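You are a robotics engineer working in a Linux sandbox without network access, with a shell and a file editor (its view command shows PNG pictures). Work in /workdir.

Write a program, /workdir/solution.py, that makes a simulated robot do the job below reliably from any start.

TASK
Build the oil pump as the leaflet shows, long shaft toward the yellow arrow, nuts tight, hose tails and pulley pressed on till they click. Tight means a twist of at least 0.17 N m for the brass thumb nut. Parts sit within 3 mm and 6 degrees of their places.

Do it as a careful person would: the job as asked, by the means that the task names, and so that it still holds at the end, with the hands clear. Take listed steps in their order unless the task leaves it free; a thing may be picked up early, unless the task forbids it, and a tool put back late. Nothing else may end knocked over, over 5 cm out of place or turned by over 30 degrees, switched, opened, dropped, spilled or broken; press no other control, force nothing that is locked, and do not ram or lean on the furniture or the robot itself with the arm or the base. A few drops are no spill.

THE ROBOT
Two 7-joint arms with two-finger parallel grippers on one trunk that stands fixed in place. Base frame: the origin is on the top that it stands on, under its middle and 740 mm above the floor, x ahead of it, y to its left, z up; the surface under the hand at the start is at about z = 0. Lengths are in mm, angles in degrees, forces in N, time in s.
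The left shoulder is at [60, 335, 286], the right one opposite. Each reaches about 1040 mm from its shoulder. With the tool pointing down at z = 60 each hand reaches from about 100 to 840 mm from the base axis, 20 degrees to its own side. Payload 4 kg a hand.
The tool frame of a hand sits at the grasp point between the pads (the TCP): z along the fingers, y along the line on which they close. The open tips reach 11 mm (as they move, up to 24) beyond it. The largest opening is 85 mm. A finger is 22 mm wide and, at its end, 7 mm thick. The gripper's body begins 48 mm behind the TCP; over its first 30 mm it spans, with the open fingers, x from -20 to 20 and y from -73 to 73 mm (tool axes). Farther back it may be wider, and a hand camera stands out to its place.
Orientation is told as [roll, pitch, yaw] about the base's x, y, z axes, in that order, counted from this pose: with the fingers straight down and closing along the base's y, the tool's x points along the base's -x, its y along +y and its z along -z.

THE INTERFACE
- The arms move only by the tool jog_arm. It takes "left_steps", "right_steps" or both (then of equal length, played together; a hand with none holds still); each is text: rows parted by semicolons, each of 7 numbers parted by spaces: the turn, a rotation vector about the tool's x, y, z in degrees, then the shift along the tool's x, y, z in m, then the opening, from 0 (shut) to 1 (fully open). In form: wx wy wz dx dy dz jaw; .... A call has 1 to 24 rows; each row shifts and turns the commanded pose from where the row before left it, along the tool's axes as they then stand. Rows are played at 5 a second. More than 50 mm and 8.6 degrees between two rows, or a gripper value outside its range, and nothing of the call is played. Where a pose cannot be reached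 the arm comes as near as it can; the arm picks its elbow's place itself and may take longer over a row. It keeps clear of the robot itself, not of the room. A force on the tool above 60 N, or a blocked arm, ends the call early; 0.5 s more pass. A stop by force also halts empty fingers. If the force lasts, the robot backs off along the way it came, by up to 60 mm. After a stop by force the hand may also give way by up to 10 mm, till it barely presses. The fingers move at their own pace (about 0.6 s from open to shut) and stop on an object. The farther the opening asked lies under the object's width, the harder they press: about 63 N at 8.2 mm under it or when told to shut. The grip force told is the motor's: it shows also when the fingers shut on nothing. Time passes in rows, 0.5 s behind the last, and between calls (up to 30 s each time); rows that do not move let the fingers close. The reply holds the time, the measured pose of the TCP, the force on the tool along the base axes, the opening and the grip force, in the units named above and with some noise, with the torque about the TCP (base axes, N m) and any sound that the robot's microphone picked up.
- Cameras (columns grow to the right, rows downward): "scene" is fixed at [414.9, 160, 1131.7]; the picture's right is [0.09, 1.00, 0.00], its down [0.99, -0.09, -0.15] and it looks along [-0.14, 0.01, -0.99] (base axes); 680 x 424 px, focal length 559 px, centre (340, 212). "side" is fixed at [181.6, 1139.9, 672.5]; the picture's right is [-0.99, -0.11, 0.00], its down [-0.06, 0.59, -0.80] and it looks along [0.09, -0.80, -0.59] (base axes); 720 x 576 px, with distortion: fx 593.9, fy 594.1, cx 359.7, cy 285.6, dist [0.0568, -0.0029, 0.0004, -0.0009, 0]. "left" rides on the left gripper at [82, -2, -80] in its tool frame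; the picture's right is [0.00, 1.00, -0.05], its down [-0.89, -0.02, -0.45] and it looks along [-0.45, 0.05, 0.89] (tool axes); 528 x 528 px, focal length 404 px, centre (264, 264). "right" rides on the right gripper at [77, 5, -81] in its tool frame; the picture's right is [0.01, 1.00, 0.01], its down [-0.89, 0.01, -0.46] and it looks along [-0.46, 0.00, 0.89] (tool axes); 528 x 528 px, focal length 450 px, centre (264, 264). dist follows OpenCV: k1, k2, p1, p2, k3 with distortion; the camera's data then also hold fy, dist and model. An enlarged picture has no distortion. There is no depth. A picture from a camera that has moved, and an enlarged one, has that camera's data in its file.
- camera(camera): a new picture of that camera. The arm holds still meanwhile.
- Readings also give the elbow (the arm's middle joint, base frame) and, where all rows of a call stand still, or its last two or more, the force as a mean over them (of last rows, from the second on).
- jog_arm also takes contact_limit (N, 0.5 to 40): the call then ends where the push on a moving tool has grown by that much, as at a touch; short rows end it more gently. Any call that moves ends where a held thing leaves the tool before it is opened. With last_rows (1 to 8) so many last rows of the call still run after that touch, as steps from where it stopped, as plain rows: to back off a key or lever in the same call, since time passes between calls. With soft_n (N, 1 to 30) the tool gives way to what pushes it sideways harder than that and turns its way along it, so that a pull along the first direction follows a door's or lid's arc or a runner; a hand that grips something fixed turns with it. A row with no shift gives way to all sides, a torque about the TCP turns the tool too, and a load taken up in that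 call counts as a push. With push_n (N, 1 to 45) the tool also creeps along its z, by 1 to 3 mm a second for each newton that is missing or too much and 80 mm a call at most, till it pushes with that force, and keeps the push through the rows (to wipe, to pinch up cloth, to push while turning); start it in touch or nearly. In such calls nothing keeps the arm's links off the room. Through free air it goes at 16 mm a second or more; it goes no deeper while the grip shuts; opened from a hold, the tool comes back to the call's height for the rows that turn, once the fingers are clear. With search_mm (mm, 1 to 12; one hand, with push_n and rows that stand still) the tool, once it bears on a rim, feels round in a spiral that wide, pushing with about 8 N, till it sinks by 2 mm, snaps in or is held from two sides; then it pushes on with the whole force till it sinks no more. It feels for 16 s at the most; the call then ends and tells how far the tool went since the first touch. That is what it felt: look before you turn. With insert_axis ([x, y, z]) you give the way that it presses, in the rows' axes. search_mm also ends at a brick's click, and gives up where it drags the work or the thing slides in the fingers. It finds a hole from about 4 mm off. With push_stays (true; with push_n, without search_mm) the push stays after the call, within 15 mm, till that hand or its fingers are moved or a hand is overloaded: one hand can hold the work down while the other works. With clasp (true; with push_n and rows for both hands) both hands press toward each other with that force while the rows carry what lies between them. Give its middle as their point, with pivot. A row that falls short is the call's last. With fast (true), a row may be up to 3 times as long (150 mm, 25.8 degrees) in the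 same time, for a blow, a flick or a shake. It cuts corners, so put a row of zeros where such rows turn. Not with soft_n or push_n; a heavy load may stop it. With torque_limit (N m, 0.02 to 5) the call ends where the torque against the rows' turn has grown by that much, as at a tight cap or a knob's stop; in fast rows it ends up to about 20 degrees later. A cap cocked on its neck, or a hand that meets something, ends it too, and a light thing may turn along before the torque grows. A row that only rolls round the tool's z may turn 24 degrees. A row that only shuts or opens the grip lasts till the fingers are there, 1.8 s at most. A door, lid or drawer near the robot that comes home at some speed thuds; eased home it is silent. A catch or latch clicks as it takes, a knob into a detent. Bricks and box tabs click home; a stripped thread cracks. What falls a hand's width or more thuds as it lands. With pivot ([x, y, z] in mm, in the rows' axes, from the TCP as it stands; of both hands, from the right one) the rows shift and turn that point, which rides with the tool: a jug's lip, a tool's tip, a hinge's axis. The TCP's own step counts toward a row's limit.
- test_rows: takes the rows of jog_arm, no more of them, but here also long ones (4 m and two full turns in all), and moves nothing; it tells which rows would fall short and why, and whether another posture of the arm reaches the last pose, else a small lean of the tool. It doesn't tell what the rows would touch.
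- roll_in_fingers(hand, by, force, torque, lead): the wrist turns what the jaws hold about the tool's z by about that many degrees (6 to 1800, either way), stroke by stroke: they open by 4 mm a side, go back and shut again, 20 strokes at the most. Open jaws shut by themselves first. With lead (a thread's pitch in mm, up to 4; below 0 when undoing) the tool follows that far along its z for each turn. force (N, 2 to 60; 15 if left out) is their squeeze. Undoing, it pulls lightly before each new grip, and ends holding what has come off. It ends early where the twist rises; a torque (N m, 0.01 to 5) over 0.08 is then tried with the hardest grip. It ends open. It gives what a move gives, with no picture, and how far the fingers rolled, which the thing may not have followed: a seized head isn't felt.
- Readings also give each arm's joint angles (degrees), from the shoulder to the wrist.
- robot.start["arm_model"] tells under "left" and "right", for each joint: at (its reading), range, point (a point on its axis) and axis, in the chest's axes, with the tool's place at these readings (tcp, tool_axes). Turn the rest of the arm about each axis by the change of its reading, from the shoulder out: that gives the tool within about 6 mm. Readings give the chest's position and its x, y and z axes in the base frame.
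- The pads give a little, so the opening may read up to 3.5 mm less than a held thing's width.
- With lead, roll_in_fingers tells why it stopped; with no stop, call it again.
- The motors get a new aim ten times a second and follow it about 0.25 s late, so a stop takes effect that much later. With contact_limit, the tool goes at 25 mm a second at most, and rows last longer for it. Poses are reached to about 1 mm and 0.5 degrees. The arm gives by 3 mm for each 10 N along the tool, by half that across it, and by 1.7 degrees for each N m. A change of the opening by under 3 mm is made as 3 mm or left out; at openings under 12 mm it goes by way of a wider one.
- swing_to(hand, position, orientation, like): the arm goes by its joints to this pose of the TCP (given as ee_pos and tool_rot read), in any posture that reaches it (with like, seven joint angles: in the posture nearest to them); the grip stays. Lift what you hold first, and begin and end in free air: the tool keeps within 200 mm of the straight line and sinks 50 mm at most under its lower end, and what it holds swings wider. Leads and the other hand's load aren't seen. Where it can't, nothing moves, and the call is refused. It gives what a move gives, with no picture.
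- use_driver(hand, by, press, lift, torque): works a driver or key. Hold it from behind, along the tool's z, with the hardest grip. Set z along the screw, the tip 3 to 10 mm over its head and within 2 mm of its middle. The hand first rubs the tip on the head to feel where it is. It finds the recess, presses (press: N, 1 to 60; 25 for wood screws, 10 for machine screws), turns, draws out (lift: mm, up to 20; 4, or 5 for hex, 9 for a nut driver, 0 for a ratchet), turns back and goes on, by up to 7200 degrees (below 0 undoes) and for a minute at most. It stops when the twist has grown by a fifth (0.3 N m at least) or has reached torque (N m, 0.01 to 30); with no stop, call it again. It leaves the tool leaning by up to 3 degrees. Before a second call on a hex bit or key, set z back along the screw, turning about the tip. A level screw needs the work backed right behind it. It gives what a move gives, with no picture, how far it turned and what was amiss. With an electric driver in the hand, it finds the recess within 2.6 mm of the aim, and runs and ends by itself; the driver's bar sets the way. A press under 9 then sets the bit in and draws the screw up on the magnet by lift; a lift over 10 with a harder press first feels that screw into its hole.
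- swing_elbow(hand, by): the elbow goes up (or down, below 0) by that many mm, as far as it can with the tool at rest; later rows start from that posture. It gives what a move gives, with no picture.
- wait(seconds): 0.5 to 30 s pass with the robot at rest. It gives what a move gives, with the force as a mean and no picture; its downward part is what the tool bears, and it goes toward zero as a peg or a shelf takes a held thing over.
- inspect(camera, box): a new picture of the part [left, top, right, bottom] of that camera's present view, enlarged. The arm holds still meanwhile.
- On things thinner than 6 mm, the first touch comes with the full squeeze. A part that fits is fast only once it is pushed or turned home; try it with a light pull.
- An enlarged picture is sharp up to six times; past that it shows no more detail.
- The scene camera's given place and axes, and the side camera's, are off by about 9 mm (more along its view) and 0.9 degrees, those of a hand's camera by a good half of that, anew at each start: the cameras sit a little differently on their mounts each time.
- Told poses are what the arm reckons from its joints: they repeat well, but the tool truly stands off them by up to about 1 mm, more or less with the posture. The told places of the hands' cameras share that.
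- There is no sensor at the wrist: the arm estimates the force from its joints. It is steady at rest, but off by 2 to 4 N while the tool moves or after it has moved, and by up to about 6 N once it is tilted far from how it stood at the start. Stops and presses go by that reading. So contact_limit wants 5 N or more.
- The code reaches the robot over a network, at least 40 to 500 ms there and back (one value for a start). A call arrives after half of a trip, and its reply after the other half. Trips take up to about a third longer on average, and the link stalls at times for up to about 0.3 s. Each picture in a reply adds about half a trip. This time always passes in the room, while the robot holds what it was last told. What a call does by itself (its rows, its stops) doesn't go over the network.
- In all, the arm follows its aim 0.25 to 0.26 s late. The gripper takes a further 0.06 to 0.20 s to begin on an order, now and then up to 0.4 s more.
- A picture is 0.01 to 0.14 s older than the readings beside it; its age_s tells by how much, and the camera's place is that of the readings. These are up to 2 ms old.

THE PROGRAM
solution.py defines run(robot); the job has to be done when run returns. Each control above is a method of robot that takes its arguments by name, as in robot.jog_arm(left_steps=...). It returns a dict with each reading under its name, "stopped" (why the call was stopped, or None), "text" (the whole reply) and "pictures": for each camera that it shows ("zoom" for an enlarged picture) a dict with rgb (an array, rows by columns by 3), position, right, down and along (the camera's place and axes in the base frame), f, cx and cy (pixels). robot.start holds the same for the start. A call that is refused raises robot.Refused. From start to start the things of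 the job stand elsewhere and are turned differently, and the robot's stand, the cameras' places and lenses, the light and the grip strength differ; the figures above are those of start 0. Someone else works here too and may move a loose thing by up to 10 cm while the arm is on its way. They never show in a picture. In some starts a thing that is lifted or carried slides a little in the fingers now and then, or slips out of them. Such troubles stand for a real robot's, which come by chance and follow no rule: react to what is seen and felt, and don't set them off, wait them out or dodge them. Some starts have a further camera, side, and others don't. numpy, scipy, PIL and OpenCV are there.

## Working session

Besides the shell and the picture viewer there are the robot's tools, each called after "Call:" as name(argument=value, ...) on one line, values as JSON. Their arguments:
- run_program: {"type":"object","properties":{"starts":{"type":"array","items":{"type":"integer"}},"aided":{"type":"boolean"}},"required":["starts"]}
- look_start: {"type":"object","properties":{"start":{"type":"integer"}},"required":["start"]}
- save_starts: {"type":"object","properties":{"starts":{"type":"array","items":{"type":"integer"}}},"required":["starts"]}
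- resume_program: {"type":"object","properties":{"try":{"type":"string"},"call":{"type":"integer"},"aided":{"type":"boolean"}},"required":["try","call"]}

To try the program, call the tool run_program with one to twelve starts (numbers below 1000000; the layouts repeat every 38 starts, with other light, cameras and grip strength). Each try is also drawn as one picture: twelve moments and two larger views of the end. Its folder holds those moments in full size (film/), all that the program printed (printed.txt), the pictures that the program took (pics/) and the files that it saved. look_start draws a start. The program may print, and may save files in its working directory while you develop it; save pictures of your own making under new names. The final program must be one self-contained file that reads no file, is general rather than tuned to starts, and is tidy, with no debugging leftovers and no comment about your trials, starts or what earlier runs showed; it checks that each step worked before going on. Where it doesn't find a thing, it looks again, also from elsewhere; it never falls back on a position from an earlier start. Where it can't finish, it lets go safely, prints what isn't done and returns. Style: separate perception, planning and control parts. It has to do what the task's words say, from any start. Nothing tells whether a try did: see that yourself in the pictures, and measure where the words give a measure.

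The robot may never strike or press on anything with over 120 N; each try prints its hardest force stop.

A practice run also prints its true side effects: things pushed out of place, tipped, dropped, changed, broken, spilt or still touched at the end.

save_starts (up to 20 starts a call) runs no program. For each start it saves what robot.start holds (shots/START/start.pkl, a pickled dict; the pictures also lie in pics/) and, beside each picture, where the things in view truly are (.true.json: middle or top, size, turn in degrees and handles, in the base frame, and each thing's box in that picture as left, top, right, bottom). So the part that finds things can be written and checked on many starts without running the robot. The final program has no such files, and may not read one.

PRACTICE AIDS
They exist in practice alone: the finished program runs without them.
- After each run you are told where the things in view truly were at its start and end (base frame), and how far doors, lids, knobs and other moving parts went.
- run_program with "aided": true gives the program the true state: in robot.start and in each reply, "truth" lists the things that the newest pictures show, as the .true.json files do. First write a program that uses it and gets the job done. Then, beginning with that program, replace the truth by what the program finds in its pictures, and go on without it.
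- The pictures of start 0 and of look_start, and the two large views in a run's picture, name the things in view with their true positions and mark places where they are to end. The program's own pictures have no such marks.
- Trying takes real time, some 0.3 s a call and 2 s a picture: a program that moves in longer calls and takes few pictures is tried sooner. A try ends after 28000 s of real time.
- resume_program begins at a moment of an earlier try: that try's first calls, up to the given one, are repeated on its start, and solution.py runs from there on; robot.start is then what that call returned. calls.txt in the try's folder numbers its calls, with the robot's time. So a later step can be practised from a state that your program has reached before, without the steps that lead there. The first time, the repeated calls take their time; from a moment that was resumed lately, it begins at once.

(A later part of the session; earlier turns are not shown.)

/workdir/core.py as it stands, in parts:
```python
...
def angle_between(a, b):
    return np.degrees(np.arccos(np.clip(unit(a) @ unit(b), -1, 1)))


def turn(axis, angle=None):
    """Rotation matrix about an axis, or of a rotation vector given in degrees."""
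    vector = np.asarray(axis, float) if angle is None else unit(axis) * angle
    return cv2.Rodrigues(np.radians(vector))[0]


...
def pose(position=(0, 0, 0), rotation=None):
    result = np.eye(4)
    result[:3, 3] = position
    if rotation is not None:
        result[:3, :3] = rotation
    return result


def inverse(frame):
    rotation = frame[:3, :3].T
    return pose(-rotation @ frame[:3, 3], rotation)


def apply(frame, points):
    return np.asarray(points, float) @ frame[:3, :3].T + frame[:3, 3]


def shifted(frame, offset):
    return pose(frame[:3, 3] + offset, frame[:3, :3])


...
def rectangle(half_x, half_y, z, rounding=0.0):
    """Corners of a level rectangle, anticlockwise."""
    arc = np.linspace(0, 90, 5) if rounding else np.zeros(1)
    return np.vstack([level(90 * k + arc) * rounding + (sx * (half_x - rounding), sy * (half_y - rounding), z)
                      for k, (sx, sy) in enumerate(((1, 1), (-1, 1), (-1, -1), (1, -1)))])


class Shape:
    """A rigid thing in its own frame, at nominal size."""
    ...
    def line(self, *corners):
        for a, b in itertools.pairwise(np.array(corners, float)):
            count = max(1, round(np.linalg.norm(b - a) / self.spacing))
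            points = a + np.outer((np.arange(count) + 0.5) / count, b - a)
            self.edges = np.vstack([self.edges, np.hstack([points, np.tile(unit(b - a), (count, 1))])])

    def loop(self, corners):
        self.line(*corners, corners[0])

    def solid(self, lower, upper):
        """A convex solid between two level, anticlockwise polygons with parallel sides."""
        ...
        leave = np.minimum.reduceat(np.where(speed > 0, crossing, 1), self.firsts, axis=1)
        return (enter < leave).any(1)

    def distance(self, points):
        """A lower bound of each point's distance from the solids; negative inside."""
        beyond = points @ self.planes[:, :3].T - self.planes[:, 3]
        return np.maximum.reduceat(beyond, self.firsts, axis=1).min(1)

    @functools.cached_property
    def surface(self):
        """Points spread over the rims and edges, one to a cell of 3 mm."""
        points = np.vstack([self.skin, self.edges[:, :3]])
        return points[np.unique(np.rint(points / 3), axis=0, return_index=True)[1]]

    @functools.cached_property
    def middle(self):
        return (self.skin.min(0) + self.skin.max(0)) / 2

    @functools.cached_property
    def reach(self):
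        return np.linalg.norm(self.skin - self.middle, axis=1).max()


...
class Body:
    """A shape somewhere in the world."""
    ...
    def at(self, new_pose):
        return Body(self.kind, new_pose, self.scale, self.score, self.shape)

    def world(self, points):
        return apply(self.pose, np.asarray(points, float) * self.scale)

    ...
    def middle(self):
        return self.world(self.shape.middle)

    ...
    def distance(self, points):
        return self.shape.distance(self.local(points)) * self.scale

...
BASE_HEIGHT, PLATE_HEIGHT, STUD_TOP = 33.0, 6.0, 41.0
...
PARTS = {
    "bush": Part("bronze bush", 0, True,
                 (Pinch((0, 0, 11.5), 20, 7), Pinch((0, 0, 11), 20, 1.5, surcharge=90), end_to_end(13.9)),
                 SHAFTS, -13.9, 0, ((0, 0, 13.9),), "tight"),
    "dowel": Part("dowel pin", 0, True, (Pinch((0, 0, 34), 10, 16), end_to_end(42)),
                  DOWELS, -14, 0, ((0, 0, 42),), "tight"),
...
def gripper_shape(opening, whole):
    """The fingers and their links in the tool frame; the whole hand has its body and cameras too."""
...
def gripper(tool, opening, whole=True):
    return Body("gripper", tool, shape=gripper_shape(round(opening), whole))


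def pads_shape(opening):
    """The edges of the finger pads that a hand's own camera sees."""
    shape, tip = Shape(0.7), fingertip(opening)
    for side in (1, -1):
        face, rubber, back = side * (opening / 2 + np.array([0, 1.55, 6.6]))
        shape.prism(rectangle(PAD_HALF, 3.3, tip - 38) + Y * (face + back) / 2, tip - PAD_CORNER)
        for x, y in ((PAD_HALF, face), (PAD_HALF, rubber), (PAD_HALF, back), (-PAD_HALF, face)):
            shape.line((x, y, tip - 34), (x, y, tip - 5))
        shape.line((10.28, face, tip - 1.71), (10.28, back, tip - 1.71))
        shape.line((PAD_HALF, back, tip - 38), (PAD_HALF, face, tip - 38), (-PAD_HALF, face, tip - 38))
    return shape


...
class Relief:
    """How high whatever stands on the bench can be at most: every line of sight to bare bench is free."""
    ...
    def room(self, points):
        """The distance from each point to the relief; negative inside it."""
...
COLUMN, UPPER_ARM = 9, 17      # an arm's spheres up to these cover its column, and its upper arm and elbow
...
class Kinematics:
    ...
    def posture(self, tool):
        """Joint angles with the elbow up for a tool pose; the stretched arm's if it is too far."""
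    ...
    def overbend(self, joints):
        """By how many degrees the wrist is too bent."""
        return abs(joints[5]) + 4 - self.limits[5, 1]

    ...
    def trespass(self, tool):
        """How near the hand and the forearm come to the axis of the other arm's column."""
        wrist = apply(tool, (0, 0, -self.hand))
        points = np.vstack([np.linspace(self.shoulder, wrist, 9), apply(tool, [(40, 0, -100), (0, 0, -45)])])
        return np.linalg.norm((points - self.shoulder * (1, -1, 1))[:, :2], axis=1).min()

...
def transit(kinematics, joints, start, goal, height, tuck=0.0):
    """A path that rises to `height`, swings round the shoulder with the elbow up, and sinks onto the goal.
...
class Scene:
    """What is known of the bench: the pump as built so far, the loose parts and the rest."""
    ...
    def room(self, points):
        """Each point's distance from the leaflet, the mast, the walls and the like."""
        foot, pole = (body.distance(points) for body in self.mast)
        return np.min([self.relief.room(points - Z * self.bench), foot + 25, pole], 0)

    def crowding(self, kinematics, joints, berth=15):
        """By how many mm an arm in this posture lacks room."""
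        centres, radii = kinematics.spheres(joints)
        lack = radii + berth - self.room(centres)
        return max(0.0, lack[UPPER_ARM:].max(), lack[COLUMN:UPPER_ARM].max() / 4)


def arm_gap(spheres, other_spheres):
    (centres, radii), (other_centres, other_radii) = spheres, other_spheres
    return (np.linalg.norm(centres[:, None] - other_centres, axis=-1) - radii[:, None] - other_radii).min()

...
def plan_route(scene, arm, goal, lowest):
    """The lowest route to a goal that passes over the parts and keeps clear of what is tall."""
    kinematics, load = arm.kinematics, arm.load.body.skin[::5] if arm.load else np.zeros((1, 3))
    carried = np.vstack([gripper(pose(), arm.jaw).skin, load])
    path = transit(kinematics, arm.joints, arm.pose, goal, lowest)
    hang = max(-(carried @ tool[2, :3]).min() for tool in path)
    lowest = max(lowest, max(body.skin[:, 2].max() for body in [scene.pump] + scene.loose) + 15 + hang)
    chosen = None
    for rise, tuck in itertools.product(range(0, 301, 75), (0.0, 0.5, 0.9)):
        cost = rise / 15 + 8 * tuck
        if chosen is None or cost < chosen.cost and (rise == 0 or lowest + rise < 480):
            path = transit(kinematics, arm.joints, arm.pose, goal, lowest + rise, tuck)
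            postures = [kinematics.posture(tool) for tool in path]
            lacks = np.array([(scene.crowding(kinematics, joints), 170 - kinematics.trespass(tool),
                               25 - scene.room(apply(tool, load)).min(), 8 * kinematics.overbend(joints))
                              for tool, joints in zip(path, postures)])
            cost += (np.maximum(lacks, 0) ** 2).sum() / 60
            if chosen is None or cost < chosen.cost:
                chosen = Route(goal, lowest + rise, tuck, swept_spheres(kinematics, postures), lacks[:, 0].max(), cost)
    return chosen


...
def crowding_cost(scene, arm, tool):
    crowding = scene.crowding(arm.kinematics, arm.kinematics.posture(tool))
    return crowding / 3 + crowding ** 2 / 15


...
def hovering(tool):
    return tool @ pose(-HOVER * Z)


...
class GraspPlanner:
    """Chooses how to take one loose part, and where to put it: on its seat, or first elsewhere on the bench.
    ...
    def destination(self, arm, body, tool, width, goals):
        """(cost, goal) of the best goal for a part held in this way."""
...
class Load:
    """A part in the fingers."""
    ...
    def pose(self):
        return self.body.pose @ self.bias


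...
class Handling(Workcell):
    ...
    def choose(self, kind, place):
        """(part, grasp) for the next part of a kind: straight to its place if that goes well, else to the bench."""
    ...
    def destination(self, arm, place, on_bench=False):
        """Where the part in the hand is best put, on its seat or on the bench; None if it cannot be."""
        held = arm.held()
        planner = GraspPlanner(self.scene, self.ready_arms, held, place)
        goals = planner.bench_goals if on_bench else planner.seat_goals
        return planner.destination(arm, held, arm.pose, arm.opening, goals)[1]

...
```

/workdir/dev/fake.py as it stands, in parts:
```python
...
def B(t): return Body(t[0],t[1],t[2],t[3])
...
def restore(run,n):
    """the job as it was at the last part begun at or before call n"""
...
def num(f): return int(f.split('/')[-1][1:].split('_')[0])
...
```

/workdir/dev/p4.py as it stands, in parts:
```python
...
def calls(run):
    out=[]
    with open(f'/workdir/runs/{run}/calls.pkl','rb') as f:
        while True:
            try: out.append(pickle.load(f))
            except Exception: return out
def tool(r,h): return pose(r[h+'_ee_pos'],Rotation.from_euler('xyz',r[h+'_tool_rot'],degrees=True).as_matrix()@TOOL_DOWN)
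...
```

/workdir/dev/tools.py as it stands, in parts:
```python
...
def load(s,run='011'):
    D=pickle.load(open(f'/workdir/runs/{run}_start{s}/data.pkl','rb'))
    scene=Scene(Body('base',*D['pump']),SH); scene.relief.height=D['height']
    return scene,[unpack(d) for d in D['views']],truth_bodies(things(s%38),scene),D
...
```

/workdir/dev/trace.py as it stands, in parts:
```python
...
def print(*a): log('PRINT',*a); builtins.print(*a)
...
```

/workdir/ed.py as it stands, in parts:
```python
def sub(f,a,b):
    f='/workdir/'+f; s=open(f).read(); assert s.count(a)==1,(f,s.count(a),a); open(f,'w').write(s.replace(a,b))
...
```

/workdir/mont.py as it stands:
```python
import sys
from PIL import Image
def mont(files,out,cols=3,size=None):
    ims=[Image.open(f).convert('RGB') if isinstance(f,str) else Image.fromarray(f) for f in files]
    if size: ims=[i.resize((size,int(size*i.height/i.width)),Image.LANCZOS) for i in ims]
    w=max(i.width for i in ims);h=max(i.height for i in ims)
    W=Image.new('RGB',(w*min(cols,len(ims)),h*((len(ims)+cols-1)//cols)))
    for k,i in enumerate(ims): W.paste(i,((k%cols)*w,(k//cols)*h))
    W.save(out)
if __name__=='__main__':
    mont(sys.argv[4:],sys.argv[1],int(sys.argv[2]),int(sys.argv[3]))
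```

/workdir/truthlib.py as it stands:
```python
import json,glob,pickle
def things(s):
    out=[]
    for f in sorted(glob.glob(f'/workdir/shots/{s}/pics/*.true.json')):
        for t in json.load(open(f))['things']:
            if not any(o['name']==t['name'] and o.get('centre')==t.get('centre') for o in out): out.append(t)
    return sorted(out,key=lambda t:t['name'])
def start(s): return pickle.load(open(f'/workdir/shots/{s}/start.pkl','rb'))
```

Call:
save_starts(starts=[1178,1181,1184,1185,1186,1187,1190,1191,1194,1203,1141,1144,1150,1158,1159,1057,1059,1060,1031,1028])

```text
shots/1178: start.pkl, pics/000_scene.true.json, pics/000_right.true.json, pics/000_left.true.json, pics/000_side.true.json
shots/1181: start.pkl, pics/000_scene.true.json, pics/000_right.true.json, pics/000_left.true.json, pics/000_side.true.json
shots/1184: start.pkl, pics/000_scene.true.json, pics/000_right.true.json, pics/000_left.true.json, pics/000_side.true.json
shots/1185: start.pkl, pics/000_scene.true.json, pics/000_right.true.json, pics/000_left.true.json, pics/000_side.true.json
shots/1186: start.pkl, pics/000_scene.true.json, pics/000_right.true.json, pics/000_left.true.json, pics/000_side.true.json
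shots/1187: start.pkl, pics/000_scene.true.json, pics/000_right.true.json, pics/000_left.true.json, pics/000_side.true.json
shots/1190: start.pkl, pics/000_scene.true.json, pics/000_right.true.json, pics/000_left.true.json, pics/000_side.true.json
shots/1191: start.pkl, pics/000_scene.true.json, pics/000_right.true.json, pics/000_left.true.json, pics/000_side.true.json
shots/1194: start.pkl, pics/000_scene.true.json, pics/000_right.true.json, pics/000_left.true.json, pics/000_side.true.json
shots/1203: start.pkl, pics/000_scene.true.json, pics/000_right.true.json, pics/000_left.true.json, pics/000_side.true.json
shots/1141: start.pkl, pics/000_scene.true.json, pics/000_right.true.json, pics/000_left.true.json, pics/000_side.true.json
shots/1144: start.pkl, pics/000_scene.true.json, pics/000_right.true.json, pics/000_left.true.json, pics/000_side.true.json
shots/1150: start.pkl, pics/000_scene.true.json, pics/000_right.true.json, pics/000_left.true.json, pics/000_side.true.json
shots/1158: start.pkl, pics/000_scene.true.json, pics/000_right.true.json, pics/000_left.true.json, pics/000_side.true.json
shots/1159: start.pkl, pics/000_scene.true.json, pics/000_right.true.json, pics/000_left.true.json, pics/000_side.true.json
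shots/1057: start.pkl, pics/000_scene.true.json, pics/000_right.true.json, pics/000_left.true.json, pics/000_side.true.json
shots/1059: start.pkl, pics/000_scene.true.json, pics/000_right.true.json, pics/000_left.true.json, pics/000_side.true.json
shots/1060: start.pkl, pics/000_scene.true.json, pics/000_right.true.json, pics/000_left.true.json, pics/000_side.true.json
shots/1031: start.pkl, pics/000_scene.true.json, pics/000_right.true.json, pics/000_left.true.json, pics/000_side.true.json
shots/1028: start.pkl, pics/000_scene.true.json, pics/000_right.true.json, pics/000_left.true.json, pics/000_side.true.json
```

```bash
cd /workdir/dev; export OMP_NUM_THREADS=1; cat > p5.py <<'E'
# how near the exact hand came to the TRUE leaflet in logged runs
from p4 import *
def leaflet(s):
    T=[t for t in things(s) if 'leaflet' in t['name']]
    if not T: return None
    t=T[0]; w,d,h=t['size']; sh=Shape(10.)
    lo=rectangle(w/2,d/2,-h/2); hi=rectangle(w/2,1,h/2)+(0,d/2-1,0)
    sh.solid(lo,hi); sh.loop(lo); sh.loop(hi)
    for a,b in zip(lo,hi): sh.line(a,b)
    return Body('leaflet',pose(t['centre'],turn(Z*t['yaw'])),shape=sh)
def true_room(L,t,op):
    h=gripper(t,op)
    if L.distance(t[:3,3][None])[0]>260: return 99
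    return max(L.distance(h.world(h.shape.surface)).min(),min(0,0)-99) if True else 0
if __name__=='__main__':
  for d in sorted(sum([glob.glob(f'/workdir/runs/{a}_*') for a in sys.argv[1:]],[])):
    run=d.split('/')[-1]; S=sorted(glob.glob(d+'/s[0-9]*.pkl'),key=num); L=leaflet(int(run.split('start')[1]))
    if not S or L is None: continue
    rel={}; eps=[]; last={}
    for n,name,k,r in calls(run):
        if name not in('jog_arm','swing_to'): continue
        h=k.get('hand') or ('left' if 'left_steps' in k else 'right'); T=[tool(r,h)]
        if name=='jog_arm' and h in last and not r['stopped']:
            t=last[h]
            for w in k[h+'_steps'].split(';'):
                x=np.array(w.split(),float); t=t@pose(x[3:6]*1000,turn(x[:3])); T.append(t)
        last[h]=T[0]
        m,t=min(((true_room(L,t,r[h+'_opening']),t) for t in T),key=rating)
        if m<22:
            f=[f for f in S if num(f)<=n] or S[:1]
            if f[-1] not in rel:
                s=pickle.load(open(f[-1],'rb')); R=Relief(np.zeros(3)); R.height=s['height'].astype(float)
                rel[f[-1]]=(R,B(s['pump']).world((0,0,-BASE_HEIGHT))[2])
            R,z=rel[f[-1]]; P=gripper(pose(),r[h+'_opening']).shape.surface
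            if eps and n-eps[-1][1]<8: e=eps[-1]; e[1]=n
            else: e=[n,n,99,0,None,f[-1].split('_')[-1][:4]]; eps.append(e)
            if m<e[2]: e[2]=round(float(m)); e[3]=round(float(R.room(apply(t,P)-Z*z).min())); e[4]=P[L.distance(apply(t,P)).argmin()].round().astype(int).tolist()
    print(run,eps,flush=True)
E
time python3 p5.py 024 025 027 029 031 032
```

```text
024_start53 []
024_start54 []
024_start55 [[915, 921, -2, -10, [104, 21, -120], 'long'], [1286, 1286, 20, 10, [104, -21, -74], 'hose']]
024_start58 []
024_start59 []
024_start60 []
024_start61 []
024_start64 [[236, 243, 6, -10, [80, 45, -130], 'cove']]
024_start66 []
025_start1028 []
025_start1031 [[603, 603, 20, -14, [104, 21, -120], 'hose']]
025_start1057 []
025_start1059 [[489, 490, 17, -28, [11, 32, 17], 'nut.']]
025_start1060 [[501, 504, 13, -20, [20, -54, -27], 'nut.']]
027_start1144 []
027_start1158 []
027_start1159 []
029_start1178 []
029_start1181 []
029_start1185 []
029_start1186 [[504, 505, 16, -30, [-11, -32, 17], 'nut.']]
029_start1187 []
029_start1190 [[145, 148, 11, 10, [11, -24, 24], 'bush'], [444, 447, 16, 14, [20, -52, -26], 'nut.'], [502, 505, 5, -17, [104, 21, -74], 'nut.']]
029_start1191 [[112, 113, 17, 10, [3, -30, 17], 'bush']]
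029_start1194 []
029_start1203 []
031_start1256 []
031_start1259 []
031_start1265 []
031_start1270 []
031_start1272 []
031_start1278 [[354, 361, 3, 32, [104, 21, -120], 'nut.']]
031_start1285 []
031_start1288 [[491, 492, 20, -14, [104, -21, -74], 'nut.']]
032_start1524 [[671, 674, 6, -14, [-11, -37, 19], 'pull']]
032_start1535 []
032_start1537 []
032_start1539 []
032_start1540 []
032_start1542 []
032_start1543 []
real	0m10.652s
user	0m10.152s
sys	0m0.412s
```

```bash
cd /workdir/dev; export OMP_NUM_THREADS=1; cat > p6.py <<'E'
from p5 import *
out=[];n=0
for d in sorted(glob.glob('/workdir/shots/*'),key=lambda d:int(d.split('/')[-1])):
    s=int(d.split('/')[-1]); T=things(s); L=[t for t in T if 'leaflet' in t['name']]
    if not L: continue
    n+=1; l=L[0]; P=pose(l['centre'],turn(Z*l['yaw']))
    for t in T:
        if t is l or 'centre' not in t: continue
        p=apply(inverse(P),t['centre']); dx=abs(p[0])-l['size'][0]/2; dy=p[1]+l['size'][1]/2
        if np.hypot(max(dx,0),min(dy,0))<95 and dy>-45: out.append((s,s%38,t['name'].split()[-1],round(dx),round(dy)))
print(n,len(out)); print(sorted(out,key=lambda o:o[1]))
print(sorted({t['name'] for d in glob.glob('/workdir/shots/*') for t in things(int(d.split('/')[-1]))}))
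E
python3 p6.py; grep -n "def load" -A25 tools.py
```

```text
109 54
[(5, 5, 'tail', 34, -43), (43, 5, 'tail', 33, -44), (81, 5, 'tail', 36, -41), (1031, 5, 'tail', 35, -41), (1259, 5, 'tail', 32, -45), (45, 7, 'tail', -160, -45), (83, 7, 'tail', -159, -44), (1185, 7, 'tail', -159, -43), (8, 8, 'nut', -19, -40), (84, 8, 'nut', -19, -40), (1186, 8, 'nut', -19, -40), (12, 12, 'nut', -21, -29), (12, 12, 'nut', 55, -12), (12, 12, 'bush', -94, -32), (50, 12, 'nut', -22, -29), (50, 12, 'nut', 55, -12), (50, 12, 'bush', -94, -32), (1190, 12, 'nut', -22, -29), (1190, 12, 'nut', 55, -12), (1190, 12, 'bush', -94, -32), (13, 13, 'bush', 9, -38), (89, 13, 'bush', 9, -37), (1191, 13, 'bush', 9, -38), (18, 18, 'tail', -5, -40), (56, 18, 'tail', -5, -40), (94, 18, 'tail', -5, -40), (1158, 18, 'tail', -5, -40), (1272, 18, 'tail', -5, -39), (21, 21, 'bush', 86, -15), (59, 21, 'bush', 86, -15), (97, 21, 'bush', 86, -15), (24, 24, 'nut', 80, -30), (62, 24, 'nut', 80, -30), (1278, 24, 'nut', 80, -30), (25, 25, 'nut', 62, -41), (63, 25, 'nut', 62, -41), (1203, 25, 'nut', 62, -41), (26, 26, 'cover', 91, 80), (64, 26, 'cover', 91, 80), (30, 30, 'nut', 59, 103), (30, 30, 'tail', 19, -36), (68, 30, 'nut', 59, 103), (68, 30, 'tail', 20, -36), (2044, 30, 'nut', 59, 103), (2044, 30, 'tail', 18, -37), (33, 33, 'nut', 6, -42), (1059, 33, 'nut', 6, -42), (34, 34, 'nut', 43, -16), (72, 34, 'nut', 43, -16), (1060, 34, 'nut', 43, -16), (1288, 34, 'nut', 43, -16), (2048, 34, 'nut', 43, -16), (35, 35, 'pulley', 92, -3), (73, 35, 'pulley', 92, -3)]
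['belt pulley', 'brass thumb nut', 'bronze bush', 'dowel pin', 'gear case', 'hose tail', 'jerrycan cap', 'long shaft gear', 'oil pump leaflet', 'parts block', 'pump cover', 'short shaft gear', 'small jerrycan']
60:def load(s,run='011'):
61-    D=pickle.load(open(f'/workdir/runs/{run}_start{s}/data.pkl','rb'))
62-    scene=Scene(Body('base',*D['pump']),SH); scene.relief.height=D['height']
63-    return scene,[unpack(d) for d in D['views']],truth_bodies(things(s%38),scene),D
64-S11=[2,3,5,10,11,13,18,19,24,25,34,36]
```

```bash
cd /workdir; export OMP_NUM_THREADS=1; python3 - <<'E'
from ed import *
sub('src/50_plan.py','''        return max(0.0, lack[UPPER_ARM:].max(), lack[COLUMN:UPPER_ARM].max() / 4)
''','''        return max(0.0, lack[UPPER_ARM:].max(), lack[COLUMN:UPPER_ARM].max() / 4)

    def squeeze(self, tool):
        """By how many mm the hand's body lacks room beside what is tall; this depends on how it is turned."""
        return max(0.0, 25 - self.relief.room(apply(tool, hand_body()) - Z * self.bench).min())
''')
sub('src/15_parts.py','''def pads_shape(opening):''','''@functools.cache
def hand_body():
    """Points on the hand behind its pads, in the tool frame."""
    points = gripper_shape(50, True).surface
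    return points[points[:, 2] < -20]


def pads_shape(opening):''')
sub('src/50_plan.py','''            lacks = np.array([(scene.crowding(kinematics, joints), 170 - kinematics.trespass(tool),
                               25 - scene.room(apply(tool, load)).min(), 8 * kinematics.overbend(joints))
                              for tool, joints in zip(path, postures)])''','''            lacks = np.array([(scene.crowding(kinematics, joints), 1.5 * scene.squeeze(tool),
                               25 - scene.room(apply(tool, load)).min(), 170 - kinematics.trespass(tool),
                               8 * kinematics.overbend(joints)) for tool, joints in zip(path, postures)])''')
sub('src/50_plan.py','''    return crowding / 3 + crowding ** 2 / 15
''','''    return crowding / 3 + crowding ** 2 / 15 + scene.squeeze(tool) ** 2 / 12
''')
E
python3 build.py; cd dev; python3 p3.py; cat > p7.py <<'E'
# replay choices near the relief, with and without the squeeze term; true clearance to the leaflet
from p5 import *
import core,re
SQ=core.Scene.squeeze
def put(a,t): a.pose=a.aim=t; a.joints=a.kinematics.posture(t)
def least(L,a,r,op): return round(min(true_room(L,t,op) for t in transit(a.kinematics,a.joints,a.pose,r.goal,r.height,r.tuck)))
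def trial(run,n,L,on):
    core.Scene.squeeze=SQ if on else lambda s,t:0.
    c=restore(run,n); sc=c.scene; c.drag_free=lambda b:None
    kind,place=[(k,p) for k in PARTS for p in PARTS[k].places if (k,p) not in sc.fitted][0]
    if not any(b.kind==kind and (L.distance(b.middle[None])[0]<150) for b in sc.loose): return None
    t=time.time()
    try: b,g=c.choose(kind,place)
    except Setback: return None
    a=g.arm; a.jaw=g.opening; t=time.time()-t
    if not on and L.distance(b.middle[None])[0]>150: return None
    r1=plan_route(sc,a,hovering(g.tool),sc.bench+150); m1=least(L,a,r1,g.opening)
    m2=round(min(true_room(L,g.tool@pose(-k*Z),g.opening) for k in (0,30,60,90)))
    pl=GraspPlanner(sc,c.ready_arms,b,place); goal=pl.destination(a,g.body,g.tool,g.width,pl.seat_goals if g.direct else pl.bench_goals)[1]
    put(a,shifted(g.tool,25*Z)); a.jaw=0; a.load=Load(g.body.at(inverse(g.tool)@g.body.pose),pose(),g.width); sc.loose.remove(b)
    r2=plan_route(sc,a,shifted(goal.pose,35*Z)@inverse(a.load.pose),sc.bench+(100 if g.direct else 150)); m3=least(L,a,r2,g.width)
    cr=max(sc.crowding(a.kinematics,a.kinematics.posture(x)) for x in (g.tool,hovering(g.tool))); sq=max(SQ(sc,x) for x in (g.tool,hovering(g.tool)))
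    return '%s %s%s c%3d t%2d o%2d cr%2d sq%2d true %2d %2d %2d h%3d %3d %.0fs'%(kind[:4].ljust(4),a.hand[0],'D' if g.direct else 'i',g.cost,angle_between(g.tool[:3,2],-Z),g.opening-g.width,cr,sq,min(m1,99),min(m2,99),min(m3,99),r1.height,r2.height,t)
for d in sorted(sum([glob.glob(f'/workdir/runs/{a}*') for a in sys.argv[1:]],[])):
    run=d.split('/')[-1]; S=sorted(glob.glob(d+'/s[0-9]*.pkl'),key=num); s=int(run.split('start')[1]); L=leaflet(s)
    if not S or L is None: continue
    for f in S:
        o=trial(run,num(f),L,0)
        if o: print(str(s).rjust(4),o,'|',trial(run,num(f),L,1)[5:],flush=True)
E
(python3 p7.py 024 025 027 029 > /tmp/a.txt 2>&1 &  python3 p7.py 031 032 > /tmp/b.txt 2>&1; wait); cat /tmp/a.txt /tmp/b.txt
```

```text
  route h 135 tuck 0.9 crowd 29 cost 262 [-20, -20, -14, -10, 10, 28, 30, 24, 33, 52, 70, 76]
  0.47s
grasp right 72 False heading -120 tilt 30 30 50 2.3s
  route h 142 tuck 0.5 crowd 0 cost 4 [107, 108, 110, 119, 133, 142, 130, 128, 121, 112, 108, 102]
  route h 214 tuck 0.5 crowd 7 cost 10 [30, 30, 30, 33, 41, 35, 30, 28, 33, 30, 36, 41]
parked [ 282. -270.  370.]
retreat [ 427. -232.  370.] [15.  9.  0. 85.  0. 86. 80.] crowd 0 gap -24 0.1s
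Still running in the background as job /tmp/bash_jobs.1000/1c60d590476d (pid 3552).
```

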